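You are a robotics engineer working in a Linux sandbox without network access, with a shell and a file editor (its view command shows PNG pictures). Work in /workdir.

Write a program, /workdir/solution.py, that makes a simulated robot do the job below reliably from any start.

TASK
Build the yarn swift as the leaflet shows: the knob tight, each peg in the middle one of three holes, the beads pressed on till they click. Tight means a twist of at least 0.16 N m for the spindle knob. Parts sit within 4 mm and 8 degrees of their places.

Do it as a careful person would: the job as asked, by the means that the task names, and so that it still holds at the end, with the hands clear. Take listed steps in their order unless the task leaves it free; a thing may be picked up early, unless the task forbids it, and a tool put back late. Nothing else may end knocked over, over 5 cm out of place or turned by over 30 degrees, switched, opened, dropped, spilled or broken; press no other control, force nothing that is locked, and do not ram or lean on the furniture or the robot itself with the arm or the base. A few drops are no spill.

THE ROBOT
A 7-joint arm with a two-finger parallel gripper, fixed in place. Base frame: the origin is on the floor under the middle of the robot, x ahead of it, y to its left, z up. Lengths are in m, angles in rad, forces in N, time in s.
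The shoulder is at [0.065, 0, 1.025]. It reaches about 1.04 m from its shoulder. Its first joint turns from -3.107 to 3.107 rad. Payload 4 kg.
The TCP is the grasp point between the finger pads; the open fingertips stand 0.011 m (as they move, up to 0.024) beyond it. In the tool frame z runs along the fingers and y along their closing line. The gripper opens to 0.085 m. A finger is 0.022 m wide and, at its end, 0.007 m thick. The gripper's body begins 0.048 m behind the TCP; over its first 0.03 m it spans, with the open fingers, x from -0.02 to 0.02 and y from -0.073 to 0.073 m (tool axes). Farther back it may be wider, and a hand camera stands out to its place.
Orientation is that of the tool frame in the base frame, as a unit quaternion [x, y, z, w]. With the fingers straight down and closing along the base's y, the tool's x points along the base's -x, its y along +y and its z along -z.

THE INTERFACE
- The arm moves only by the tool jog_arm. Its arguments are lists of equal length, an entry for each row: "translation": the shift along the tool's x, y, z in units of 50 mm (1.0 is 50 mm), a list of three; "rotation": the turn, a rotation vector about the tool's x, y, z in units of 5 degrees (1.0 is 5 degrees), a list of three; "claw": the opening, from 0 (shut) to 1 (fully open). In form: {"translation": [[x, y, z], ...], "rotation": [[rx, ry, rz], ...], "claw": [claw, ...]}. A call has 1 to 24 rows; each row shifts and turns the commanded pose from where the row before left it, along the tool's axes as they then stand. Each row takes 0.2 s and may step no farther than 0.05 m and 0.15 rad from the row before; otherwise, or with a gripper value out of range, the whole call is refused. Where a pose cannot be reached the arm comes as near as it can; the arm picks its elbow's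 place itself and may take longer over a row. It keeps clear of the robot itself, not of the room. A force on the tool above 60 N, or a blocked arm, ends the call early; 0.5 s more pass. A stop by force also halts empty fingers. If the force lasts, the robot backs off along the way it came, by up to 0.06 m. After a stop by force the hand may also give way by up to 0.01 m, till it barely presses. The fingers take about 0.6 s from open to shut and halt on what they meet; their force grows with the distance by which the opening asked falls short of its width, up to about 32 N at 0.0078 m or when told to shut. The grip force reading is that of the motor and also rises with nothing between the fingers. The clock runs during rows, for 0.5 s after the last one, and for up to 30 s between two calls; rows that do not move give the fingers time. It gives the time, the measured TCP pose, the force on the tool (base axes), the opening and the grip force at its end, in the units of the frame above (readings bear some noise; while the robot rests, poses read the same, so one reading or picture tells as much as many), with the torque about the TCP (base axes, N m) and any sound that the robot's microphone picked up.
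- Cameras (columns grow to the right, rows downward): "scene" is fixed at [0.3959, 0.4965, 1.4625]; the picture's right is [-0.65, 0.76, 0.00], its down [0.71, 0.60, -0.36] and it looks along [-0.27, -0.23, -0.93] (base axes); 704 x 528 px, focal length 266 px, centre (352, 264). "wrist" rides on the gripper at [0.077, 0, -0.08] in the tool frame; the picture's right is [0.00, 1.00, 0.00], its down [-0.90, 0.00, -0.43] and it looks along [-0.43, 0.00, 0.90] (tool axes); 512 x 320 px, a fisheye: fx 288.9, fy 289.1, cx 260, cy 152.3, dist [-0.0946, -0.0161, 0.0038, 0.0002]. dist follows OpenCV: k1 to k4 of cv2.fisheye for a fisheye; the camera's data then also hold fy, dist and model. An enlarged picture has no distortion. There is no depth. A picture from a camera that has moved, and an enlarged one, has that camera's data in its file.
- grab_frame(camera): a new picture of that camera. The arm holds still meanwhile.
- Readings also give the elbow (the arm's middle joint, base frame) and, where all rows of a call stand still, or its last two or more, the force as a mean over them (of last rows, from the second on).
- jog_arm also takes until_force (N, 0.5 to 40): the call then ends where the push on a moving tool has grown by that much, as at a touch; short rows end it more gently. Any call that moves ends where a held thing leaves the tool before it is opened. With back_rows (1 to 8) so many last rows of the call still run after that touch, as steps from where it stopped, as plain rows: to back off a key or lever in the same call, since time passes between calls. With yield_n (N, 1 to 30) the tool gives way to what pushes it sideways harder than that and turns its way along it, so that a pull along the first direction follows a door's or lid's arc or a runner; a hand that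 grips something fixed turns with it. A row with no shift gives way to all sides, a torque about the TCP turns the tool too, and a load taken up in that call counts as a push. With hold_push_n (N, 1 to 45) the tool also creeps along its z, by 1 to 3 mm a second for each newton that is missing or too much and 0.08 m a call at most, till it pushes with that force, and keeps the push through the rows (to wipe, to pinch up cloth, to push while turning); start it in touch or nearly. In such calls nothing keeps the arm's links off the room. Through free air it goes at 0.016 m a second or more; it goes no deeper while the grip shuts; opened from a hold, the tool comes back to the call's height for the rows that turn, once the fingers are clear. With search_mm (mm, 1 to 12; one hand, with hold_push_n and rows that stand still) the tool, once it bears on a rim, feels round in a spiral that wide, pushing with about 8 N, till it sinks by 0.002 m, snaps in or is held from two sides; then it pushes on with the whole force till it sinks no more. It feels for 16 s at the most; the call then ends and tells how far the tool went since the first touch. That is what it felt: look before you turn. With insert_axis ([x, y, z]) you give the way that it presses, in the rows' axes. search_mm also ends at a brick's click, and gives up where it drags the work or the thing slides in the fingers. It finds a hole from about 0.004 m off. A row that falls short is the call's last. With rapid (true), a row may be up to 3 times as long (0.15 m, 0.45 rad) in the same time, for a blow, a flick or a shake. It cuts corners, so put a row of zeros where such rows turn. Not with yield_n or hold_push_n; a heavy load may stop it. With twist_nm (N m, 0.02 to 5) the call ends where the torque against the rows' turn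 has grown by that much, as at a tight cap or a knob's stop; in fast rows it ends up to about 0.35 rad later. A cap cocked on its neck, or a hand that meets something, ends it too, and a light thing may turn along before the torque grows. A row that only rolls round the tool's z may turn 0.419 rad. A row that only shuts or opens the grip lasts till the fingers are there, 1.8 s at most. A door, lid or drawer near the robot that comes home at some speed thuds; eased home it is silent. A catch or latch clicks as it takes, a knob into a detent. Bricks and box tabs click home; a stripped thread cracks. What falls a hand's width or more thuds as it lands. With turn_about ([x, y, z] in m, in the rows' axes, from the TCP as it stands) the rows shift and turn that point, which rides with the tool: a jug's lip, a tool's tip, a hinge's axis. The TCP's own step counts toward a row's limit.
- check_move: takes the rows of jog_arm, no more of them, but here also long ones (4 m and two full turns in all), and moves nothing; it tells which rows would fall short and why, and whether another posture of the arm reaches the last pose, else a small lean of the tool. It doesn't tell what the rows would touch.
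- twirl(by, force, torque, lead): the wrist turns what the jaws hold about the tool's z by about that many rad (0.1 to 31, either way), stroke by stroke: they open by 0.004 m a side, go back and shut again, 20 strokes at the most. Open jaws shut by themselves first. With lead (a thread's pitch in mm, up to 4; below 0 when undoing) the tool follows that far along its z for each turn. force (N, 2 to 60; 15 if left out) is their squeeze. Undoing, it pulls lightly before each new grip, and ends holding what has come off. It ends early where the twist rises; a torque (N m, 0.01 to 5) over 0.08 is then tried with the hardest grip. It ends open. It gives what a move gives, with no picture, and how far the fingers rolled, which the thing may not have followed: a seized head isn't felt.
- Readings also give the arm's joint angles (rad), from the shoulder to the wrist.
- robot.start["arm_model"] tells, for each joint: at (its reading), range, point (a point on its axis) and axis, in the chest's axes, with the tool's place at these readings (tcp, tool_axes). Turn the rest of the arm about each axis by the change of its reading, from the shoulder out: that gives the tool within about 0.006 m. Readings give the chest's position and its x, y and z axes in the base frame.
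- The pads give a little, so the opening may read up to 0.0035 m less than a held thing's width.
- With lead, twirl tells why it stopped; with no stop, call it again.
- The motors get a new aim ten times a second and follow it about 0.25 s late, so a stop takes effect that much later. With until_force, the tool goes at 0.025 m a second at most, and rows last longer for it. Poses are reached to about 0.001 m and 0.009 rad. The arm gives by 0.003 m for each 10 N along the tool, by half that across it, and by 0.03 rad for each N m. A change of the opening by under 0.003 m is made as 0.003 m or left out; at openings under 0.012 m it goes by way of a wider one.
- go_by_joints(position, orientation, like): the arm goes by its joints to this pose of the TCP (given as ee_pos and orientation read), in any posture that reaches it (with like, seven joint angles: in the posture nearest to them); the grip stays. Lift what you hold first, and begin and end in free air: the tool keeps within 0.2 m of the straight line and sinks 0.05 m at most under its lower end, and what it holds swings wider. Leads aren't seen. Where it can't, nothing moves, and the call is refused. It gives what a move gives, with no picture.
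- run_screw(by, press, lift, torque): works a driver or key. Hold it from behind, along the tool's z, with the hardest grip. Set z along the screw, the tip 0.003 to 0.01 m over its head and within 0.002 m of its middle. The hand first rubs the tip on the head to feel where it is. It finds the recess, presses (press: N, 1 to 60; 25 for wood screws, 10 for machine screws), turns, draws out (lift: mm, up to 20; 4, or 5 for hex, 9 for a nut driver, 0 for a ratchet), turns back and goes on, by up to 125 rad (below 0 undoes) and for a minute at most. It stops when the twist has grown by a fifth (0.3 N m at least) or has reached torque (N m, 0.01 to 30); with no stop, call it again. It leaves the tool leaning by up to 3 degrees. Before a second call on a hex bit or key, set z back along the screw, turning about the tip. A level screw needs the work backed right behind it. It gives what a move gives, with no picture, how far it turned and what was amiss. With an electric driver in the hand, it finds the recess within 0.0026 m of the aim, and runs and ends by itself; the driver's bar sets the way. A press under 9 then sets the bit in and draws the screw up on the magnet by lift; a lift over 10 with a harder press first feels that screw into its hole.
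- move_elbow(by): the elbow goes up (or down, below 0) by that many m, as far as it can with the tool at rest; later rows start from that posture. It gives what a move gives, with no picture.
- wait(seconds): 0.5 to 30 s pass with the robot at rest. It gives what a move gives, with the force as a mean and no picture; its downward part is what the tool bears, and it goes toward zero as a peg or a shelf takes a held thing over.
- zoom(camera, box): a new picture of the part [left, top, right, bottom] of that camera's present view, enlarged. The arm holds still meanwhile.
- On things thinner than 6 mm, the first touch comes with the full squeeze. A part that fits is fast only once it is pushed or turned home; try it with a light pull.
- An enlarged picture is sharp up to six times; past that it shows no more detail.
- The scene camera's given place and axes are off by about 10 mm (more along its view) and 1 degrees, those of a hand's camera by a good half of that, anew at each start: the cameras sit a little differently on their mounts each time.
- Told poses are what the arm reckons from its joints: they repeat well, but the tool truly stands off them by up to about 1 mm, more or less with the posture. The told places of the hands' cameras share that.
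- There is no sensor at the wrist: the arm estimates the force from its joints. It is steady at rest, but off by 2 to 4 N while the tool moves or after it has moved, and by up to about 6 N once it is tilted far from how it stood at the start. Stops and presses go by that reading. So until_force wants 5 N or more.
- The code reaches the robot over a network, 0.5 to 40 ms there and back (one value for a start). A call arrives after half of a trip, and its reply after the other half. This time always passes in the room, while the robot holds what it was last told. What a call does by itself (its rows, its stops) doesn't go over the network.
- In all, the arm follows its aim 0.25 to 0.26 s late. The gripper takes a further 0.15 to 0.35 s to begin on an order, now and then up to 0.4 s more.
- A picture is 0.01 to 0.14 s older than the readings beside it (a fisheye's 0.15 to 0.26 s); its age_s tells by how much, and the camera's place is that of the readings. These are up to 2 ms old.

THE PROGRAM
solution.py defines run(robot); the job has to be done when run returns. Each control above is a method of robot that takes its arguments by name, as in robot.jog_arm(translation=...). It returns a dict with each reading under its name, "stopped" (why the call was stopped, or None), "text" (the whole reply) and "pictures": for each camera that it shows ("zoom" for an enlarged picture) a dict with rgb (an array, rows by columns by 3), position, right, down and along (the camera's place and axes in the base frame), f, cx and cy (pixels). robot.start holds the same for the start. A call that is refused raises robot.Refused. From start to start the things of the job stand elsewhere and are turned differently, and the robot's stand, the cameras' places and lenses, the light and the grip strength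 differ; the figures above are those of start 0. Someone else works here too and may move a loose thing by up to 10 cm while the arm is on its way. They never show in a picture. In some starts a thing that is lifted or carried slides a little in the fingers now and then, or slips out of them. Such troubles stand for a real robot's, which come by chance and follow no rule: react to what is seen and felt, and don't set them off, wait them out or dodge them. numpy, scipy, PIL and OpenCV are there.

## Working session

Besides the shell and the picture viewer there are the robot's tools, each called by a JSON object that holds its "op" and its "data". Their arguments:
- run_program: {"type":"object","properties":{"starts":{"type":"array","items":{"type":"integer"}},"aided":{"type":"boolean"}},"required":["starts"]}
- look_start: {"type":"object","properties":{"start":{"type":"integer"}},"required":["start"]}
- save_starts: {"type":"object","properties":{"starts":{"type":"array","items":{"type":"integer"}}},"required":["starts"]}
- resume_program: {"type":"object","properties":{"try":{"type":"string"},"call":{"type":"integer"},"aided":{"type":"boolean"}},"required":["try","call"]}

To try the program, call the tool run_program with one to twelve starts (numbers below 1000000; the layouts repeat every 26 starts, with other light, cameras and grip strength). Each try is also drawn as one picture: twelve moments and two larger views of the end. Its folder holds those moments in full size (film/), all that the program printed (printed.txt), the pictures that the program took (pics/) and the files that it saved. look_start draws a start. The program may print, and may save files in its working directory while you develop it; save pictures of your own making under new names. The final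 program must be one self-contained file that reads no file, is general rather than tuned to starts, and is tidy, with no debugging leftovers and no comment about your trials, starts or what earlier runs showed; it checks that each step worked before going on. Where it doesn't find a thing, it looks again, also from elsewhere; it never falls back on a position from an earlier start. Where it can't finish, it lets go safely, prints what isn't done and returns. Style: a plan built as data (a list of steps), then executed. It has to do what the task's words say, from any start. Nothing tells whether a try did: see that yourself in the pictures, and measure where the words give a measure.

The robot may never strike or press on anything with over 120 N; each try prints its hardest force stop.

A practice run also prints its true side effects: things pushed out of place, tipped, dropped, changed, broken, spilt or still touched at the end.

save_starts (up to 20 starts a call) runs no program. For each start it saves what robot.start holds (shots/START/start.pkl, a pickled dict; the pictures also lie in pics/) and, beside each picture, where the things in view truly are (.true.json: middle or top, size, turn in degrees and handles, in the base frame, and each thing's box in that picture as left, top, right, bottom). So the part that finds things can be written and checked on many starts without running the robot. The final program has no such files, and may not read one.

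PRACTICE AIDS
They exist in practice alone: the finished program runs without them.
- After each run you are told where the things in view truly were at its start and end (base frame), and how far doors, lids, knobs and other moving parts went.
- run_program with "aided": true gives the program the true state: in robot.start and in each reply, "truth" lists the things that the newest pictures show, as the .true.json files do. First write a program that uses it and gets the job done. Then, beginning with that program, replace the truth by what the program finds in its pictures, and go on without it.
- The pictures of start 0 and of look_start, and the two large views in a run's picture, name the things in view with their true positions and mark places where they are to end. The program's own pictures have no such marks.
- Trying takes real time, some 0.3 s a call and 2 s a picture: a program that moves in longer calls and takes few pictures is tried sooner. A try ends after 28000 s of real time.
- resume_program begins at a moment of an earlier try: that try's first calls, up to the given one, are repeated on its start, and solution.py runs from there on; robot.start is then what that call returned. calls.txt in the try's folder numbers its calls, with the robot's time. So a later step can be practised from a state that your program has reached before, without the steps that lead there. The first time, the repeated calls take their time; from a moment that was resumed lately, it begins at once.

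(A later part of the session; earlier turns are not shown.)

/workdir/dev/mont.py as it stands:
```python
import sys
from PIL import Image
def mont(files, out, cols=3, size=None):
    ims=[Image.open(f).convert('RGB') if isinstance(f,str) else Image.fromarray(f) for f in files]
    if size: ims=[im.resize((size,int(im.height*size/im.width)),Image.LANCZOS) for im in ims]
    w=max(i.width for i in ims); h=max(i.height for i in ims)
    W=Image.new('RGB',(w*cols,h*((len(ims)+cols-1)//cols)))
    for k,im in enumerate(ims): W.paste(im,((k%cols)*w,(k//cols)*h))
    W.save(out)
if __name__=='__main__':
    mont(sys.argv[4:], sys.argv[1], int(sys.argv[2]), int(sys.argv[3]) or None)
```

{"op": "run_program", "data": {"starts": [4,5,12,3,7,0,1,6], "aided": true}}

```text
start 4: the program ran to its end; ended at 1431 s after 980 calls; force stops 0; side effects: none; picture: runs/045_start4/film.png
truly, at the start (base frame, m): swift base middle [0.517, 0.55, 0.794], turned 38.0 degrees; ball bearing middle [0.675, 0.048, 0.745], turned 83.0 degrees; thrust washer middle [0.645, 0.423, 0.744], turned -6.0 degrees; brass collar middle [0.578, 0.363, 0.746], turned 10.0 degrees; pale arm middle [0.424, 0.414, 0.751], turned -46.0 degrees; dark arm middle [0.361, 0.365, 0.751], turned -51.0 degrees; yarn peg middle [0.573, 0.146, 0.795], turned 152.0 degrees; yarn rest disc middle [0.197, 0.557, 0.745], turned -109.0 degrees; yarn peg middle [0.596, 0.19, 0.795], turned 152.0 degrees; yarn rest disc middle [0.069, 0.8, 0.745], turned -29.0 degrees; yarn peg middle [0.616, 0.122, 0.795], turned 152.0 degrees; yarn rest disc middle [0.322, 0.639, 0.745], turned -107.0 degrees; yarn peg middle [0.64, 0.166, 0.795], turned 152.0 degrees; yarn rest disc middle [0.415,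 0.688, 0.745], turned 166.0 degrees; spindle knob middle [0.717, 0.32, 0.749], turned 150.0 degrees; peg bead middle [0.377, 0.605, 0.75], turned -36.0 degrees
truly, at the end (base frame, m): swift base middle [0.493, 0.535, 0.794], turned 33.0 degrees; thrust washer middle [0.493, 0.535, 0.797], turned 15.0 degrees; brass collar middle [0.493, 0.536, 0.83], turned -75.0 degrees; pale arm middle [0.493, 0.536, 0.813], turned -174.0 degrees; dark arm middle [0.493, 0.536, 0.813], turned -84.0 degrees; yarn peg middle [0.632, 0.551, 0.857], turned 158.0 degrees; yarn rest disc middle [0.632, 0.551, 0.829], turned -162.0 degrees; yarn peg middle [0.478, 0.675, 0.858], turned -129.0 degrees; yarn rest disc middle [0.354, 0.52, 0.829], turned -23.0 degrees; yarn peg middle [0.354, 0.52, 0.857], turned -127.0 degrees; yarn rest disc middle [0.478, 0.675, 0.829], turned -71.0 degrees; yarn peg middle [0.508, 0.397, 0.857], turned 143.0 degrees; yarn rest disc middle [0.508, 0.397, 0.829], turned 142.0 degrees; spindle knob middle [0.493, 0.535, 0.846], turned 179.0 degrees; peg bead middle [0.508, 0.397, 0.909], turned 0.0 degrees; peg bead middle [0.632, 0.551, 0.909], turned -38.0 degrees
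ball bearing on the spindle: the ball bearing doesn't go on
The yarn swift is built.

start 5: the program ran to its end; ended at 1722 s after 1152 calls; force stops 0; side effects: sw bead4 on the floor; picture: runs/045_start5/film.png
truly, at the start (base frame, m): swift base middle [0.51, 0.534, 0.794], turned -38.0 degrees; ball bearing middle [0.674, -0.004, 0.745], turned -46.0 degrees; thrust washer middle [0.646, 0.362, 0.744], turned -140.0 degrees; brass collar middle [0.4, 0.376, 0.746], turned -79.0 degrees; pale arm middle [0.38, 0.291, 0.751], turned -46.0 degrees; dark arm middle [0.267, 0.281, 0.751], turned -47.0 degrees; yarn peg middle [0.626, 0.109, 0.795], turned 165.0 degrees; yarn rest disc middle [0.057, 0.69, 0.745], turned 163.0 degrees; yarn peg middle [0.639, 0.157, 0.795], turned 165.0 degrees; yarn rest disc middle [0.032, 0.577, 0.745], turned 176.0 degrees; yarn peg middle [0.675, 0.096, 0.795], turned 165.0 degrees; yarn rest disc middle [0.195, 0.742, 0.745], turned -173.0 degrees; yarn peg middle [0.688, 0.144, 0.795], turned 165.0 degrees; yarn rest disc middle [0.353, 0.506, 0.745], turned -141.0 degrees; spindle knob middle [0.591, 0.399, 0.749], turned 32.0 degrees; peg bead middle [0.471, 0.41, 0.75], turned 5.0 degrees
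truly, at the end (base frame, m): swift base middle [0.483, 0.519, 0.794], turned -34.0 degrees; brass collar middle [0.484, 0.519, 0.83], turned -68.0 degrees; pale arm middle [0.484, 0.519, 0.813], turned -5.0 degrees; dark arm middle [0.484, 0.519, 0.813], turned -94.0 degrees; yarn peg middle [0.623, 0.508, 0.857], turned -125.0 degrees; yarn rest disc middle [0.472, 0.38, 0.829], turned 160.0 degrees; yarn peg middle [0.494, 0.658, 0.857], turned -110.0 degrees; yarn rest disc middle [0.623, 0.508, 0.829], turned 171.0 degrees; yarn peg middle [0.345, 0.531, 0.857], turned -123.0 degrees; yarn rest disc middle [0.345, 0.531, 0.829], turned -164.0 degrees; yarn peg middle [0.473, 0.38, 0.857], turned -124.0 degrees; yarn rest disc middle [0.494, 0.659, 0.829], turned -84.0 degrees; spindle knob middle [0.483, 0.519, 0.846], turned 39.0 degrees; peg bead middle [0.345, 0.531, 0.909], turned 31.0 degrees; peg bead middle [0.623, 0.508, 0.909], turned 101.0 degrees; peg bead middle [0.494, 0.658, 0.909], turned 80.0 degrees
ball bearing on the spindle: the ball bearing doesn't go on
bead 1 on its peg: the part slipped out of the fingers
bead 4 on its peg: the peg bead isn't where it was
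bead 4 on its peg: the peg bead isn't where it was
bead 4 on its peg: the peg bead isn't where it was
bead 4 on its peg: the peg bead isn't in its place
bead 4 on its peg: the peg bead is nowhere to be seen

start 12: the program ran to its end; ended at 1459 s after 964 calls; force stops 0; side effects: none; picture: runs/045_start12/film.png
truly, at the start (base frame, m): swift base middle [0.387, 0.585, 0.794], turned -53.0 degrees; ball bearing middle [0.412, 0.363, 0.745], turned -116.0 degrees; thrust washer middle [0.685, 0.307, 0.744], turned 171.0 degrees; brass collar middle [0.371, 0.422, 0.746], turned 63.0 degrees; pale arm middle [0.246, 0.406, 0.751], turned -45.0 degrees; dark arm middle [0.274, 0.284, 0.751], turned -43.0 degrees; yarn peg middle [0.581, 0.036, 0.795], turned 171.0 degrees; yarn rest disc middle [0.033, 0.648, 0.745], turned -132.0 degrees; yarn peg middle [0.589, 0.085, 0.795], turned 171.0 degrees; yarn rest disc middle [0.202, 0.739, 0.745], turned 113.0 degrees; yarn peg middle [0.63, 0.028, 0.795], turned 171.0 degrees; yarn rest disc middle [0.11, 0.628, 0.745], turned -52.0 degrees; yarn peg middle [0.639, 0.077, 0.795], turned 171.0 degrees; yarn rest disc middle [0.024, 0.545, 0.745], turned -115.0 degrees; spindle knob middle [0.564, 0.299, 0.749], turned -42.0 degrees; peg bead middle [0.304, 0.437, 0.75], turned 37.0 degrees
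truly, at the end (base frame, m): swift base middle [0.387, 0.585, 0.794], turned -54.0 degrees; thrust washer middle [0.387, 0.585, 0.798], turned -154.0 degrees; brass collar middle [0.388, 0.585, 0.83], turned 35.0 degrees; pale arm middle [0.388, 0.585, 0.813], turned 170.0 degrees; dark arm middle [0.388, 0.585, 0.813], turned -100.0 degrees; yarn peg middle [0.525, 0.561, 0.858], turned -124.0 degrees; yarn rest disc middle [0.25, 0.609, 0.829], turned -143.0 degrees; yarn peg middle [0.411, 0.722, 0.858], turned -109.0 degrees; yarn rest disc middle [0.365, 0.447, 0.828], turned 120.0 degrees; yarn peg middle [0.25, 0.608, 0.858], turned -123.0 degrees; yarn rest disc middle [0.411, 0.723, 0.83], turned -46.0 degrees; yarn peg middle [0.364, 0.447, 0.857], turned -112.0 degrees; yarn rest disc middle [0.525, 0.562, 0.829], turned -124.0 degrees; spindle knob middle [0.387, 0.585, 0.846], turned -20.0 degrees; peg bead middle [0.364, 0.447, 0.909], turned 87.0 degrees; peg bead middle [0.25, 0.608, 0.909], turned 88.0 degrees
make room round the base: the fingers missed the brass collar
make room round the base: the brass collar has been moved
The yarn swift is built.

start 3: the program ran to its end; ended at 1376 s after 912 calls; force stops 0; side effects: none; picture: runs/045_start3/film.png
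truly, at the start (base frame, m): swift base middle [0.565, 0.261, 0.794], turned -53.0 degrees; ball bearing middle [0.811, 0.08, 0.745], turned -50.0 degrees; thrust washer middle [0.759, 0.139, 0.744], turned 20.0 degrees; brass collar middle [0.805, -0.022, 0.746], turned 142.0 degrees; pale arm middle [0.484, 0.159, 0.751], turned -46.0 degrees; dark arm middle [0.453, 0.101, 0.751], turned -45.0 degrees; yarn peg middle [0.665, -0.049, 0.795], turned 100.0 degrees; yarn rest disc middle [0.358, 0.423, 0.745], turned 128.0 degrees; yarn peg middle [0.714, -0.04, 0.795], turned 100.0 degrees; yarn rest disc middle [0.444, 0.33, 0.745], turned 177.0 degrees; yarn peg middle [0.674, -0.098, 0.795], turned 100.0 degrees; yarn rest disc middle [0.178, 0.4, 0.745], turned 134.0 degrees; yarn peg middle [0.723, -0.09, 0.795], turned 100.0 degrees; yarn rest disc middle [0.275, 0.372, 0.745], turned 111.0 degrees; spindle knob middle [0.627, 0.109, 0.749], turned 80.0 degrees; peg bead middle [0.503, 0.37, 0.75], turned -96.0 degrees
truly, at the end (base frame, m): swift base middle [0.565, 0.261, 0.794], turned -53.0 degrees; brass collar middle [0.565, 0.262, 0.83], turned -149.0 degrees; pale arm middle [0.565, 0.262, 0.813], turned -2.0 degrees; dark arm middle [0.565, 0.262, 0.813], turned 88.0 degrees; yarn peg middle [0.705, 0.256, 0.857], turned 113.0 degrees; yarn rest disc middle [0.705, 0.256, 0.829], turned 75.0 degrees; yarn peg middle [0.426, 0.268, 0.857], turned 114.0 degrees; yarn rest disc middle [0.561, 0.123, 0.829], turned -125.0 degrees; yarn peg middle [0.57, 0.402, 0.857], turned 113.0 degrees; yarn rest disc middle [0.426, 0.268, 0.829], turned 26.0 degrees; yarn peg middle [0.561, 0.122, 0.857], turned 113.0 degrees; yarn rest disc middle [0.57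, 0.402, 0.829], turned 12.0 degrees; spindle knob middle [0.565, 0.261, 0.846], turned 122.0 degrees; peg bead middle [0.561, 0.122, 0.909], turned -82.0 degrees; peg bead middle [0.426, 0.268, 0.909], turned -6.0 degrees; peg bead middle [0.57, 0.402, 0.909], turned -56.0 degrees
disc 2 over its peg: the part slipped out of the fingers
The yarn swift is built.

start 7: the program ran to its end; ended at 1488 s after 954 calls; force stops 0; side effects: none; picture: runs/045_start7/film.png
truly, at the start (base frame, m): swift base middle [0.426, 0.441, 0.794], turned 138.0 degrees; ball bearing middle [0.58, 0.309, 0.745], turned 54.0 degrees; thrust washer middle [0.753, 0.094, 0.744], turned 95.0 degrees; brass collar middle [0.495, 0.346, 0.746], turned -138.0 degrees; pale arm middle [0.249, 0.435, 0.751], turned -49.0 degrees; dark arm middle [0.26, 0.308, 0.751], turned -46.0 degrees; yarn peg middle [0.463, 0.098, 0.795], turned 148.0 degrees; yarn rest disc middle [0.212, 0.66, 0.745], turned 92.0 degrees; yarn peg middle [0.49, 0.141, 0.795], turned 148.0 degrees; yarn rest disc middle [0.315, 0.612, 0.745], turned 127.0 degrees; yarn peg middle [0.506, 0.072, 0.795], turned 148.0 degrees; yarn rest disc middle [0.015, 0.579, 0.745], turned -168.0 degrees; yarn peg middle [0.532, 0.114, 0.795], turned 148.0 degrees; yarn rest disc middle [0.064, 0.636, 0.745], turned 136.0 degrees; spindle knob middle [0.655, 0.255, 0.749], turned 33.0 degrees; peg bead middle [0.349, 0.534, 0.75], turned 115.0 degrees
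truly, at the end (base frame, m): swift base middle [0.417, 0.433, 0.794], turned 138.0 degrees; brass collar middle [0.417, 0.434, 0.83], turned 168.0 degrees; pale arm middle [0.417, 0.433, 0.813], turned 171.0 degrees; dark arm middle [0.417, 0.434, 0.813], turned -99.0 degrees; yarn peg middle [0.555, 0.411, 0.857], turned -130.0 degrees; yarn rest disc middle [0.395, 0.296, 0.829], turned 96.0 degrees; yarn peg middle [0.279, 0.456, 0.857], turned -146.0 degrees; yarn rest disc middle [0.28, 0.456, 0.829], turned 149.0 degrees; yarn peg middle [0.438, 0.572, 0.857], turned -129.0 degrees; yarn rest disc middle [0.554, 0.41, 0.829], turned -175.0 degrees; yarn peg middle [0.396, 0.295, 0.857], turned -140.0 degrees; yarn rest disc middle [0.438, 0.572, 0.829], turned 143.0 degrees; spindle knob middle [0.417, 0.433, 0.846], turned 69.0 degrees; peg bead middle [0.396, 0.295, 0.909], turned -134.0 degrees; peg bead middle [0.438, 0.572, 0.909], turned 67.0 degrees; peg bead middle [0.555, 0.411, 0.909], turned 59.0 degrees
ball bearing on the spindle: the ball bearing doesn't go on
thrust washer on the bearing: the fingers missed the thrust washer
thrust washer on the bearing: the thrust washer has been moved
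The yarn swift is built.

start 0: the program ran to its end; ended at 1425 s after 950 calls; force stops 0; side effects: none; picture: runs/045_start0/film.png
truly, at the start (base frame, m): swift base middle [0.361, 0.499, 0.794], turned 44.0 degrees; ball bearing middle [0.427, 0.255, 0.745], turned 151.0 degrees; thrust washer middle [0.475, 0.172, 0.744], turned 26.0 degrees; brass collar middle [0.431, 0.381, 0.746], turned -102.0 degrees; pale arm middle [0.242, 0.42, 0.751], turned -42.0 degrees; dark arm middle [0.168, 0.381, 0.751], turned -42.0 degrees; yarn peg middle [0.571, 0.198, 0.795], turned 159.0 degrees; yarn rest disc middle [0.28, 0.619, 0.745], turned 57.0 degrees; yarn peg middle [0.589, 0.245, 0.795], turned 159.0 degrees; yarn rest disc middle [0.183, 0.705, 0.745], turned -26.0 degrees; yarn peg middle [0.618, 0.18, 0.795], turned 159.0 degrees; yarn rest disc middle [0.233, 0.546, 0.745], turned 42.0 degrees; yarn peg middle [0.636, 0.227, 0.795], turned 159.0 degrees; yarn rest disc middle [0.074, 0.616, 0.745], turned -55.0 degrees; spindle knob middle [0.485, 0.331, 0.749], turned -41.0 degrees; peg bead middle [0.154, 0.608, 0.75], turned 49.0 degrees
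truly, at the end (base frame, m): swift base middle [0.362, 0.499, 0.794], turned 44.0 degrees; brass collar middle [0.362, 0.499, 0.83], turned -82.0 degrees; pale arm middle [0.362, 0.499, 0.813], turned -174.0 degrees; dark arm middle [0.362, 0.499, 0.813], turned -84.0 degrees; yarn peg middle [0.5, 0.514, 0.857], turned 151.0 degrees; yarn rest disc middle [0.378, 0.36, 0.829], turned 18.0 degrees; yarn peg middle [0.223, 0.484, 0.857], turned -121.0 degrees; yarn rest disc middle [0.223, 0.484, 0.829], turned -10.0 degrees; yarn peg middle [0.346, 0.638, 0.857], turned -120.0 degrees; yarn rest disc middle [0.347, 0.638, 0.829], turned 79.0 degrees; yarn peg middle [0.377, 0.36, 0.857], turned 150.0 degrees; yarn rest disc middle [0.501, 0.514, 0.829], turned -125.0 degrees; spindle knob middle [0.362, 0.499, 0.846], turned -22.0 degrees; peg bead middle [0.5, 0.514, 0.909], turned -19.0 degrees; peg bead middle [0.377, 0.36, 0.909], turned 128.0 degrees; peg bead middle [0.346, 0.638, 0.909], turned -93.0 degrees
ball bearing on the spindle: the ball bearing doesn't go on
The yarn swift is built.

start 1: the program ran to its end; ended at 1392 s after 930 calls; force stops 0; side effects: none; picture: runs/045_start1/film.png
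truly, at the start (base frame, m): swift base middle [0.504, 0.515, 0.794], turned -47.0 degrees; ball bearing middle [0.67, 0.431, 0.745], turned -62.0 degrees; thrust washer middle [0.796, 0.108, 0.744], turned -116.0 degrees; brass collar middle [0.71, 0.258, 0.746], turned -153.0 degrees; pale arm middle [0.411, 0.383, 0.751], turned -50.0 degrees; dark arm middle [0.308, 0.359, 0.751], turned -41.0 degrees; yarn peg middle [0.547, 0.106, 0.795], turned 157.0 degrees; yarn rest disc middle [0.055, 0.641, 0.745], turned -79.0 degrees; yarn peg middle [0.566, 0.152, 0.795], turned 157.0 degrees; yarn rest disc middle [0.372, 0.676, 0.745], turned -34.0 degrees; yarn peg middle [0.593, 0.087, 0.795], turned 157.0 degrees; yarn rest disc middle [0.265, 0.845, 0.745], turned -80.0 degrees; yarn peg middle [0.612, 0.133, 0.795], turned 157.0 degrees; yarn rest disc middle [0.43, 0.627, 0.745], turned -44.0 degrees; spindle knob middle [0.619, 0.352, 0.749], turned 80.0 degrees; peg bead middle [0.356, 0.564, 0.75], turned -90.0 degrees
truly, at the end (base frame, m): swift base middle [0.511, 0.493, 0.794], turned -48.0 degrees; brass collar middle [0.511, 0.494, 0.83], turned -115.0 degrees; pale arm middle [0.511, 0.493, 0.813], turned -173.0 degrees; dark arm middle [0.512, 0.493, 0.813], turned -83.0 degrees; yarn peg middle [0.65, 0.51, 0.857], turned 164.0 degrees; yarn rest disc middle [0.65, 0.51, 0.829], turned -157.0 degrees; yarn peg middle [0.493, 0.632, 0.857], turned -147.0 degrees; yarn rest disc middle [0.373, 0.477, 0.829], turned 3.0 degrees; yarn peg middle [0.373, 0.476, 0.857], turned -104.0 degrees; yarn rest disc middle [0.53, 0.355, 0.829], turned -148.0 degrees; yarn peg middle [0.53, 0.355, 0.857], turned 149.0 degrees; yarn rest disc middle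 [0.493, 0.632, 0.829], turned 8.0 degrees; spindle knob middle [0.511, 0.493, 0.846], turned 108.0 degrees; peg bead middle [0.53, 0.355, 0.909], turned -83.0 degrees; peg bead middle [0.65, 0.51, 0.909], turned -57.0 degrees; peg bead middle [0.493, 0.632, 0.909], turned -106.0 degrees
The yarn swift is built.

start 6: the program ran to its end; ended at 1583 s after 1030 calls; force stops 0; side effects: none; picture: runs/045_start6/film.png
truly, at the start (base frame, m): swift base middle [0.522, 0.51, 0.794], turned -135.0 degrees; ball bearing middle [0.734, 0.31, 0.745], turned 92.0 degrees; thrust washer middle [0.781, 0.155, 0.744], turned -133.0 degrees; brass collar middle [0.448, 0.383, 0.746], turned -68.0 degrees; pale arm middle [0.337, 0.395, 0.751], turned -47.0 degrees; dark arm middle [0.22, 0.389, 0.751], turned 136.0 degrees; yarn peg middle [0.55, 0.125, 0.795], turned 126.0 degrees; yarn rest disc middle [0.137, 0.57, 0.745], turned -86.0 degrees; yarn peg middle [0.591, 0.155, 0.795], turned 126.0 degrees; yarn rest disc middle [0.059, 0.755, 0.745], turned -108.0 degrees; yarn peg middle [0.58, 0.085, 0.795], turned 126.0 degrees; yarn rest disc middle [0.335, 0.608, 0.745], turned -57.0 degrees; yarn peg middle [0.62, 0.114, 0.795], turned 126.0 degrees; yarn rest disc middle [0.101, 0.674, 0.745], turned 174.0 degrees; spindle knob middle [0.528, 0.349, 0.749], turned 57.0 degrees; peg bead middle [0.368, 0.463, 0.75], turned -174.0 degrees
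truly, at the end (base frame, m): swift base middle [0.523, 0.511, 0.794], turned -135.0 degrees; thrust washer middle [0.523, 0.511, 0.797], turned -107.0 degrees; brass collar middle [0.523, 0.511, 0.83], turned -52.0 degrees; pale arm middle [0.523, 0.511, 0.813], turned -179.0 degrees; dark arm middle [0.523, 0.511, 0.813], turned 91.0 degrees; yarn peg middle [0.663, 0.514, 0.857], turned 129.0 degrees; yarn rest disc middle [0.663, 0.514, 0.829], turned -164.0 degrees; yarn peg middle [0.384, 0.507, 0.857], turned -142.0 degrees; yarn rest disc middle [0.384, 0.507, 0.829], turned -105.0 degrees; yarn peg middle [0.519, 0.65, 0.857], turned -133.0 degrees; yarn rest disc middle [0.527, 0.372, 0.829], turned -43.0 degrees; yarn peg middle [0.527, 0.371, 0.857], turned 140.0 degrees; yarn rest disc middle [0.518, 0.65, 0.829], turned -163.0 degrees; spindle knob middle [0.523, 0.511, 0.846], turned 64.0 degrees; peg bead middle [0.527, 0.371, 0.909], turned 112.0 degrees; peg bead middle [0.519, 0.65, 0.909], turned 13.0 degrees
ball bearing on the spindle: the ball bearing doesn't go on
dark arm across it, notch down: the part slipped out of the fingers
dark arm across it, notch down: the dark arm doesn't go on
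The yarn swift is built.
```

```bash
cd /workdir; d=runs/045_start5; n=$(grep -n '^== bead 1 on' $d/log.txt | head -1 | cut -d: -f1); sed -n "$n,\$p" $d/log.txt | sed 's/ el \[.*q \[[^]]*\]//' | grep -v '^   t' | cut -c1-170 | head -220
```

```text
== bead 1 on its peg  t=1217
   v140 peg bead q0.93 n57 at [ 79.09 519.87   1.57] d [-0.38  0.43  1.57] rot [0. 0. 0.]
bead 1 on its peg: the part slipped out of the fingers
== bead 1 on its peg  t=1246
   v141 peg bead q0.48 n60 at [114.97 529.1   -0.61] d [-0.03 -1.9  -0.61] rot [0. 0. 0.]
   v142 peg bead q0.47 n51 at [114.82 528.73   4.83] d [ 1.82 -2.27  4.83] rot [0. 0. 0.]
   v143 peg bead q0.93 n58 at [202.09 551.42   1.26] d [-0.31  0.08  1.26] rot [0. 0. 0.]
   v144 cross q0.70 n314 at [484.07 520.23  62.  ] d [ 0.64 -0.03  0.  ] rot [0.   0.   0.03]
   v145 peg bead q0.93 n45 at [619.95 469.35 188.  ] d [-0.04  0.42  0.18] rot [ 1.06 -0.98 -0.  ]
   v145 yarn peg q0.81 n72 at [623.63 509.54  66.8 ] d [-0.56  0.05  0.  ] rot [0. 0. 0.]
   v145 yarn peg q0.79 n72 at [623.63 509.53  66.8 ] d [-0.56  0.05  0.  ] rot [0. 0. 0.]
   v146 cross q0.68 n289 at [484.38 520.19  62.  ] d [ 0.32 -0.04  0.  ] rot [ 0.    0.   -0.03]
   DROP peg bead true z 0.75 tilt 0 est 0.6 [0, 0]
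   v147 cross q0.69 n306 at [484.22 520.22  62.  ] d [-0.16  0.03  0.  ] rot [ 0.    0.   -0.07]
   v148 peg bead q0.95 n56 at [623.77 509.74 161.11] d [0.01 0.47 1.31] rot [ 1.37 -0.65 -0.  ]
== bead 1 pressed till it clicks  t=1300
   v149 cross q0.71 n300 at [484.05 520.13  62.  ] d [-0.17 -0.1   0.  ] rot [0.   0.   0.14]
   v150 peg bead q0.69 n62 at [623.36 509.36 159.8 ] d [-0.25 -0.16  0.  ] rot [0. 0. 0.]
   v150 peg bead q0.73 n62 at [623.36 509.37 159.8 ] d [-0.25 -0.15  0.  ] rot [0. 0. 0.]
== bead 2 on its peg  t=1333
   v151 peg bead q0.38 n53 at [114.1  527.5   -1.08] d [-0.2  -1.6  -1.08] rot [0. 0. 0.]
   v152 peg bead q0.95 n56 at [109.46 599.47   1.97] d [-0.16  0.25  1.97] rot [0. 0. 0.]
   v153 cross q0.75 n177 at [483.42 520.01  62.  ] d [-0.63 -0.12  0.  ] rot [ 0.    0.   -0.17]
   v154 peg bead q0.80 n44 at [491.95 619.69 187.02] d [-0.19  0.24 -0.38] rot [ 0.71 -0.06  0.  ]
   v154 yarn peg q0.83 n72 at [494.29 659.35  66.8 ] d [-0.6  -0.53  0.  ] rot [0. 0. 0.]
   v154 yarn peg q0.85 n72 at [494.29 659.35  66.8 ] d [-0.6  -0.53  0.  ] rot [0. 0. 0.]
   v155 cross q0.78 n67 at [483.63 520.24  62.  ] d [0.21 0.23 0.  ] rot [ 0.    0.   -0.03]
   DROP peg bead true z 0.75 tilt 0 est 0.7 [0, 0]
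   v156 cross q0.60 n144 at [483.04 520.16  62.  ] d [-0.59 -0.08  0.  ] rot [ 0.   0.  -0.1]
   v157 peg bead q0.96 n55 at [494.44 659.47 161.42] d [ 0.21 -0.01  1.62] rot [ 1.34 -0.38  0.  ]
== bead 2 pressed till it clicks  t=1381
   v158 cross q0.75 n105 at [482.96 519.95  62.  ] d [-0.08 -0.21  0.  ] rot [ 0.    0.   -0.08]
   v159 peg bead q0.85 n61 at [494.51 659.1  159.8 ] d [ 0.17 -0.15  0.  ] rot [0. 0. 0.]
   v159 peg bead q0.80 n61 at [494.5  659.08 159.8 ] d [ 0.16 -0.18  0.  ] rot [0. 0. 0.]
== bead 3 on its peg  t=1417
   v160 peg bead q0.93 n57 at [570.76 328.33   1.03] d [0.19 0.4  1.03] rot [0. 0. 0.]
   v161 cross q0.73 n316 at [482.92 519.51  62.  ] d [-0.05 -0.45  0.  ] rot [ 0.   0.  -0.3]
   v162 peg bead q0.93 n44 at [340.77 491.23 187.85] d [-0.02  0.23  0.26] rot [ 1.99 -1.5   0.  ]
   v162 yarn peg q0.76 n72 at [343.73 531.9   66.8 ] d [-0.57  0.18  0.  ] rot [0. 0. 0.]
   v162 yarn peg q0.76 n72 at [343.72 531.89  66.8 ] d [-0.58  0.17  0.  ] rot [0. 0. 0.]
   v163 cross q0.76 n260 at [482.98 519.8   62.  ] d [0.06 0.29 0.  ] rot [0.   0.   0.07]
   DROP peg bead true z 0.911 tilt 3 est 0.5 [0, 0]
   v164 cross q0.74 n320 at [483.01 519.49  62.  ] d [ 0.03 -0.31  0.  ] rot [0.   0.   0.05]
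   v165 peg bead q1.00 n54 at [344.   531.93 160.9 ] d [0.2  0.32 1.1 ] rot [ 1.47 -0.63 -0.  ]
== bead 3 pressed till it clicks  t=1455
   v166 cross q0.72 n300 at [482.81 519.51  62.  ] d [-0.2   0.02  0.  ] rot [ 0.    0.   -0.03]
   v167 peg bead q0.69 n52 at [343.79 531.77 159.8 ] d [0.19 0.05 0.  ] rot [0. 0. 0.]
   v167 peg bead q0.69 n52 at [343.79 531.77 159.8 ] d [0.19 0.06 0.  ] rot [0. 0. 0.]
== bead 4 on its peg  t=1481
   v168 peg bead q0.48 n29 at [113.19 528.59   0.92] d [ -3.43 -10.44   0.92] rot [0. 0. 0.]
   v169 peg bead q0.63 n52 at [114.89 529.08   5.47] d [ 1.89 -1.92  5.47] rot [0. 0. 0.]
   v170 peg bead q0.39 n57 at [113.01 527.62  -3.43] d [-0.55 -0.94 -3.43] rot [0. 0. 0.]
   v171 peg bead q0.66 n68 at [113.66 528.82   1.56] d [-0.52 -2.47  1.56] rot [0. 0. 0.]
bead 4 on its peg: the peg bead isn't where it was
== bead 4 on its peg  t=1524
   v172 peg bead q0.32 n57 at [114.71 528.71  -0.32] d [ 1.04 -0.2  -0.32] rot [0. 0. 0.]
   v173 peg bead q0.66 n68 at [113.52 528.65   1.21] d [-0.67 -2.39  1.21] rot [0. 0. 0.]
bead 4 on its peg: the peg bead isn't where it was
== bead 4 on its peg  t=1542
   v174 peg bead q0.39 n57 at [112.8  528.53   0.48] d [-0.73 -0.19  0.48] rot [0. 0. 0.]
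   v175 peg bead q0.66 n68 at [113.86 528.85   0.44] d [-0.52 -2.23  0.44] rot [0. 0. 0.]
bead 4 on its peg: the peg bead isn't where it was
== bead 4 on its peg  t=1561
   v176 peg bead q0.40 n57 at [113.99 528.96   3.54] d [0.12 0.08 3.54] rot [0. 0. 0.]
   v177 cross q0.80 n242 at [483.63 519.26  62.  ] d [ 0.82 -0.25  0.  ] rot [ 0.    0.   -0.18]
   v178 peg bead q0.57 n42 at [467.3  343.62 191.31] d [0.82 4.25 3.71] rot [-5.11  0.28  0.  ]
   v178 peg bead q0.56 n41 at [467.21 343.56 191.3 ] d [0.73 4.18 3.7 ] rot [-5.4   0.54  0.  ]
   v178 peg bead q0.60 n42 at [467.02 343.43 191.63] d [ 0.54  4.05 10.03] rot [-6.79  1.88  0.01]
   v178 peg bead q0.68 n38 at [466.9  341.93 189.72] d [0.6  4.76 1.19] rot [ 0.01 -0.   -0.  ]
   v178 yarn peg q0.75 n72 at [471.01 379.37  66.8 ] d [-0.04 -0.67  0.  ] rot [0. 0. 0.]
   v178 yarn peg q0.78 n64 at [471.02 379.38  66.8 ] d [-0.03 -0.66  0.  ] rot [0. 0. 0.]
   v179 cross q0.78 n293 at [483.94 518.8   62.  ] d [ 0.31 -0.46  0.  ] rot [0.   0.   0.37]
   DROP peg bead true z 0.91 tilt 2 est 1.8 [2, 3]
   v180 cross q0.84 n340 at [483.72 519.95  62.  ] d [-0.22  1.15  0.  ] rot [0.   0.   0.19]
   v181 peg bead q0.25 n48 at [471.64 375.95 159.36] d [-0.82 -4.   -0.44] rot [0. 0. 0.]
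   v182 cross q0.72 n304 at [483.2  520.38  62.  ] d [-0.52  0.44  0.  ] rot [0.   0.   0.08]
   v183 peg bead q0.12 n49 at [477.29 381.21 160.77] d [5.14 0.84 0.97] rot [-0.29 -3.44 -0.  ]
   v184 cross q0.80 n301 at [483.63 520.07  62.  ] d [ 0.43 -0.31  0.  ] rot [ 0.   0.  -0.1]
   v185 peg bead q0.18 n50 at [476.   376.21 162.1 ] d [ 3.67 -3.86  2.3 ] rot [ 0.52 -0.8   0.  ]
   v186 cross q0.73 n347 at [484.19 519.39  62.  ] d [ 0.56 -0.68  0.  ] rot [0.  0.  0.1]
   v187 peg bead q0.10 n50 at [469.14 375.99 159.41] d [-3.99 -3.39 -0.39] rot [0.04 0.   0.  ]
bead 4 on its peg: the peg bead isn't in its place
== bead 4 on its peg  t=1640
bead 4 on its peg: the peg bead is nowhere to be seen
Not done: bead 4 on its peg; bead 4 pressed till it clicks; check the discs and beads
```

```bash
cd /workdir; d=runs/045_start5; python3 dev/mont.py tmp/m.jpg 4 380 $d/v140.jpg $d/v141.jpg $d/v142.jpg $d/v169.jpg $d/v171.jpg $d/v172.jpg $d/v176.jpg $d/v178.jpg; n=$(grep -n '^== bead 1 on' $d/log.txt | head -1 | cut -d: -f1); sed -n "$n,+28p" $d/log.txt | sed 's/ el \[.*q \[[^]]*\]//' | cut -c1-170; ls $d | grep -v '^v' | tr '\n' ' '
```

```text
== bead 1 on its peg  t=1217
   t1223.5 [218.3 483.1 211. ] F [ 1.1 -2.   1.6] w59.5  
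   t1226.4 [ 63.2 480.4 213.3] F [ 1.3 -2.4  0.1] w59.5  
   t1227.6 [ 63.3 480.4 213.3] F [ 1.3 -2.4  0. ] w85.1  
   t1228.6 [ 63.3 480.4 213.3] F [ 1.3 -2.4  0.1] w85.1  
   t1230.3 [ 64.  480.3 213.3] F [ 0.4 -2.3 -0.2] w33.6  
   t1232.9 [ 77.8 515.2  87.6] F [-0.5 -2.1  3.9] w33.6  
   t1234.0 [ 78.  515.2  87.9] F [-0.5 -2.   3.8] w33.6  
   v140 peg bead q0.93 n57 at [ 79.09 519.87   1.57] d [-0.38  0.43  1.57] rot [0. 0. 0.]
   t1235.8 [ 77.6 515.2  69.6] F [-0.3 -1.6  3.1] w33.6  
   t1238.5 [ 77.5 515.2  27.8] F [-0.7 -2.2  2.9] w33.6  
   t1239.7 [ 77.5 515.1  28. ] F [-1.  -2.   2.6] w21.6  
   t1241.4 [ 78.  514.6  61.3] F [-0.5 -2.3  0.3] w21.6  
   t1243.9 [ 77.7 514.6 173.2] F [-0.8 -1.7  2. ] w21.6  
bead 1 on its peg: the part slipped out of the fingers
== bead 1 on its peg  t=1246
   t1248.0 [ 78.3 514.2 215.8] F [-0.7 -1.3  0.5] w0.0  
   t1250.0 [ 69.9 455.1 272.8] F [ 0.1 -0.6  1.9] w0.0  
   t1251.5 [ 69.8 455.2 272.8] F [ 0.1 -0.6  1.8] w84.8  
   t1252.5 [ 69.8 455.2 272.8] F [ 0.1 -0.6  1.9] w84.8  
   t1253.7 [ 69.8 455.2 272.8] F [ 0.2 -0.6  1.9] w84.8  
   v141 peg bead q0.48 n60 at [114.97 529.1   -0.61] d [-0.03 -1.9  -0.61] rot [0. 0. 0.]
   t1258.5 [169.6 525.5 212.9] F [-1.2 -1.8  1.8] w84.8  
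   t1259.5 [169.6 525.4 213.3] F [-1.2 -1.8  1.7] w84.8  
   t1260.6 [169.6 525.4 213.2] F [-1.2 -1.8  1.7] w84.8  
   v142 peg bead q0.47 n51 at [114.82 528.73   4.83] d [ 1.82 -2.27  4.83] rot [0. 0. 0.]
   t1262.7 [169.6 525.4 213.3] F [-1.2 -1.7  1.7] w33.3  
   t1264.3 [199.  547.8  87.1] F [-0.3 -1.1  3.1] w33.3  
   t1265.4 [199.1 547.9  87.5] F [-0.3 -1.1  3.1] w33.3  
calls.txt film film.png log.txt pics printed.txt solution.py state_0000.pkl state_0132.pkl state_0206.pkl state_0339.pkl state_0381.pkl state_0402.pkl state_0442.pkl state_0487.pkl state_0538.pkl state_0587.pkl state_0811.pkl state_0854.pkl state_0904.pkl state_0947.pkl state_0988.pkl state_1004.pkl state_1060.pkl state_1115.pkl state_1165.pkl state_1217.pkl state_1246.pkl state_1300.pkl state_1333.pkl state_1381.pkl state_1417.pkl state_1455.pkl state_1481.pkl state_1524.pkl state_1542.pkl state_1561.pkl state_1640.pkl things_find_parts.pkl things_make_room.pkl 
```

View /workdir/tmp/m.jpg

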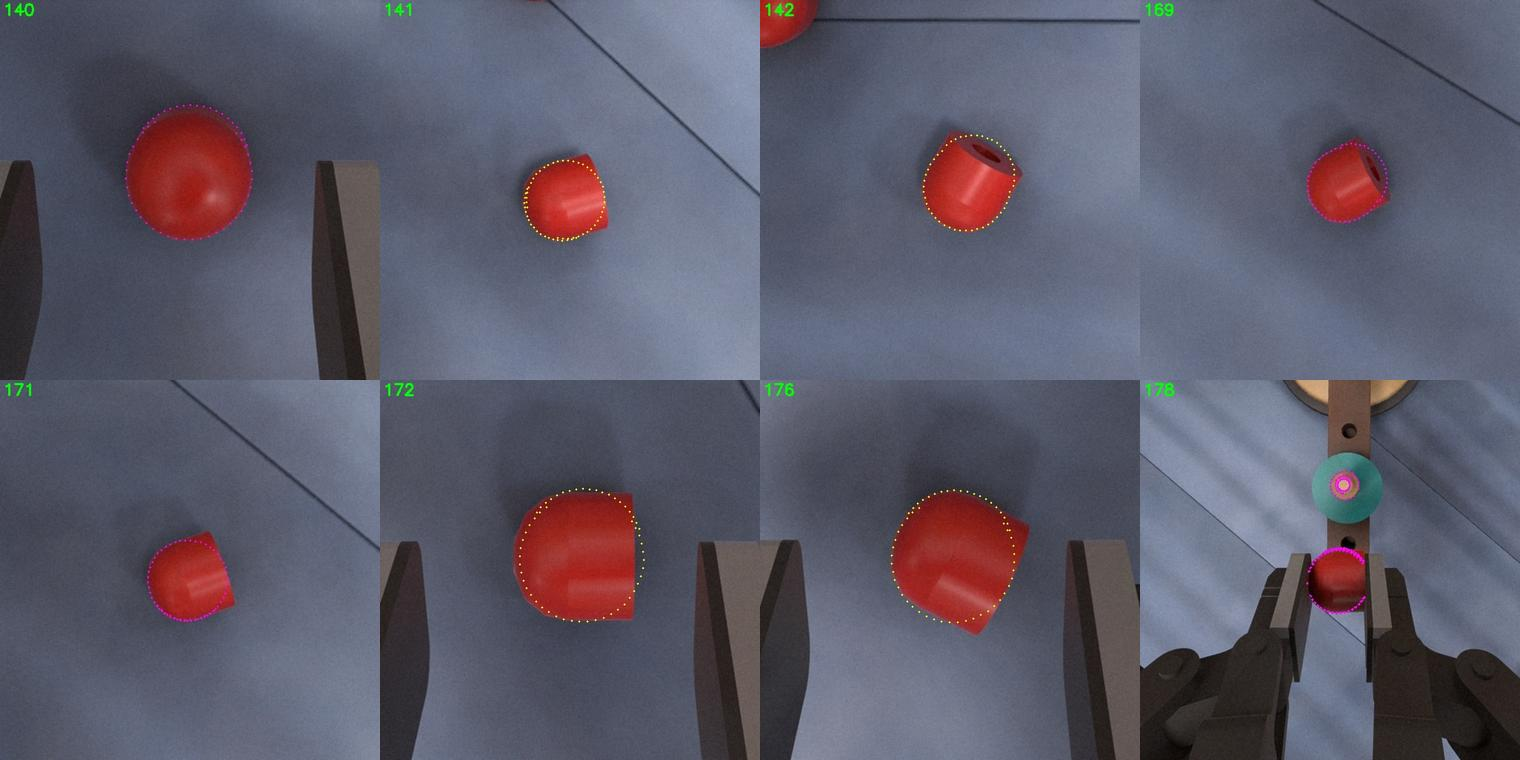

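```bash
cd /workdir; cat dev/sub.py dev/lib.py dev/t19.py; for d in runs/045_start3 runs/045_start6; do grep -B6 -A6 'slipped out' $d/log.txt | sed 's/ el \[.*q \[[^]]*\]//' | cut -c1-150; done; grep -n 'peg bead' runs/045_start5/printed.txt | head -3; sed -n '1,5p' runs/045_start5/calls.txt
```

```text
def sub(f, a, b):
    s = open('/workdir/dev/' + f).read(); assert s.count(a) == 1, (f, a, s.count(a)); open('/workdir/dev/' + f, 'w').write(s.replace(a, b))

def between(f, a, b, new):
    s = open('/workdir/dev/'+f).read(); assert s.count(a) == 1, (f, a, s.count(a)); i = s.index(a); j = s.index(b, i); open('/workdir/dev/'+f,'w').write(s[:i] + new + s[j:])
import sys, pickle, numpy as np
sys.path.insert(0, '/workdir/dev')
from mont import mont
def load(*parts):
    g = {'__name__': 'sol'}
    import types; m = types.ModuleType('sol'); sys.modules['sol'] = m
    exec(compile('\n'.join(open(f'/workdir/dev/{p}.py').read() for p in parts), 'sol', 'exec'), m.__dict__)
    return m
np.set_printoptions(precision=2, suppress=True, linewidth=170)
def survey(S, s):
    d = pickle.load(open(f'/workdir/data/s{s}.pkl', 'rb')); views = []; truth = []
    for v in d['views']:
        balls = np.vstack([S.finger_balls(v['width']), S.BODY_BALLS[:4]]); balls[:, :3] = S.Pose(v['p'], v['R']).out(balls[:, :3])
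        views.append(S.View(v['pic'], S.told_pose(v['pic']), balls))
        for t in v['truth']:
            if not any(u['name'] == t['name'] and np.linalg.norm(np.subtract(u['centre'], t['centre'])) < .005 for u in truth): truth.append(t)
    return d, views, truth
def recorded(S, f):
    import cv2
    d = pickle.load(open(f, 'rb')); pic = dict(d['picture'], rgb=cv2.imdecode(d['png'], 1))
    v = S.View(pic, S.Pose(*d['camera']), d['fingers'])
    for c in d['calls']:
        c['pose'] = S.Pose(*c['pose']); c['out'] = S.Pose(*c['out']); c['others'] = [S.Solid(S.Pose(*p), h, r) for p, h, r in c['others']]
    return v, d['calls']
def overlay(S, v, kind, pose, others=(), k=1, im=None):
    import cv2
    im = cv2.resize(v.rgb, None, fx=k, fy=k, interpolation=cv2.INTER_CUBIC) if im is None else im
    P, _ = v.outline(kind, pose, others)
    for u in (v.pixels(pose.out(P)) if len(P) else []): cv2.circle(im, tuple(np.round((u + .5) * k - .5).astype(int).tolist()), 1, (255, 0, 255), -1)
    return im
import sys; sys.path.insert(0,'/workdir/dev')
from lib import *
import glob, re, time
S = load('p1','p2','p3','p4','p5')
K={k.name:k for k in S.KINDS}
for d in sorted(glob.glob('/workdir/runs/041_start*')+glob.glob('/workdir/runs/035_start*')):
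    L=open(d+'/log.txt').read()
    for no in sorted(set(int(x) for x in re.findall(r'v(\d+) (?:dark|pale) arm q', L))):
        v,calls=recorded(S,d+'/v%03d.pkl'%no)
        cs=[c for c in calls if 'arm' in c['kind'] and c['give'][2]==3 and c['give'][1]==5 and c['pose'].p[2]<.75]
        if not cs: continue
        c=max(cs,key=lambda c:c['q']); mid=S.Pose(np.mean([u['pose'].p for u in cs if u['kind']==c['kind']],0),c['pose'].R)
        t=time.time()
        qs=[v.match(K[c['kind']],mid+by*mid.R[:,0],c['reach'],c['others'],c['give']) for by in np.arange(-6,7)*.02]
        m=max(qs,key=lambda m:m.quality); far=[u.quality for u in qs if S.norm(u.pose.p-m.pose.p)>.01]
        print(d[-11:],no,c['kind'],'old q%.2f new q%.2f runner-up %.2f moved %.1f  %.1fs'%(c['q'],m.quality,max(far),S.norm(m.pose.p-c['out'].p)*1000,time.time()-t))
   t878.8 [270.8 370.2  85. ] F [ 0.7 -1.5  4.1] w58.9  
   v108 yarn rest disc q1.00 n80 at [274.78 372.16   0.83] d [ 0.04 -0.49  0.83] rot [0. 0. 0.]
   t880.7 [270.3 369.6  67.4] F [ 0.9 -1.6  3.2] w58.9  
   t883.4 [271.1 370.   25.2] F [ 1.  -0.4  4.2] w58.9  
   t885.3 [271.  369.9  25.4] F [ 1.  -0.6  4.2] w47.2  
   t887.0 [271.5 369.8  59.1] F [-0.8 -1.4  4.6] w46.1  
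disc 2 over its peg: the part slipped out of the fingers
== disc 2 over its peg  t=888
   t890.2 [271.3 370.2  59. ] F [-0.4 -1.3  4.8] w0.0  
   t894.1 [253.1 340.5 193.5] F [ 3.1 -1.4  3.8] w0.0  
   t897.1 [241.  322.8 273.5] F [2.  0.2 2.2] w0.0  
   t898.6 [240.9 322.8 273.4] F [1.9 0.2 2. ] w85.1  
   t899.6 [240.9 322.8 273.4] F [1.9 0.2 2.1] w85.1  
   v74 dark arm q0.52 n226 at [161.04 443.85   0.13] d [-0.87 -0.61  0.13] rot [0.   0.   0.07]
   v74 dark arm q0.62 n201 at [147.13 457.36  -1.06] d [-0.29 -0.9  -1.06] rot [ 0.    0.   -0.01]
   v74 dark arm q0.46 n194 at [139.47 464.52  -0.1 ] d [ 6.53 -7.53 -0.1 ] rot [ 0.    0.   -0.01]
   t421.9 [243.5 365.2  68.3] F [-0.5 -0.3 -0.8] w41.2  
   t424.6 [244.5 364.9  26. ] F [-0.1  1.1 -0.3] w41.2  
   t425.8 [244.5 364.8  26. ] F [-0.1  0.2 -0.3] w30.1  
dark arm across it, notch down: the part slipped out of the fingers
== dark arm across it, notch down  t=427
   t429.8 [244.6 365.3  56.4] F [ 0.3  0.6 -1.1] w0.0  
   t433.4 [229.6 335.8 177.4] F [0.6 0.5 0.5] w0.0  
   t436.4 [219.9 314.6 265.3] F [-0.8 -0.6 -0.4] w0.0  
   t437.9 [219.6 315.2 264.8] F [0.4 0.9 0.3] w85.1  
   t438.9 [219.6 315.2 264.8] F [0.4 0.9 0.3] w85.1  
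3:bead 4 on its peg: the peg bead isn't where it was
4:bead 4 on its peg: the peg bead isn't where it was
5:bead 4 on its peg: the peg bead isn't where it was
1 2.8 s go_by_joints
2 5.3 s go_by_joints
3 8.5 s go_by_joints
4 11.4 s go_by_joints
5 12.5 s wait
```

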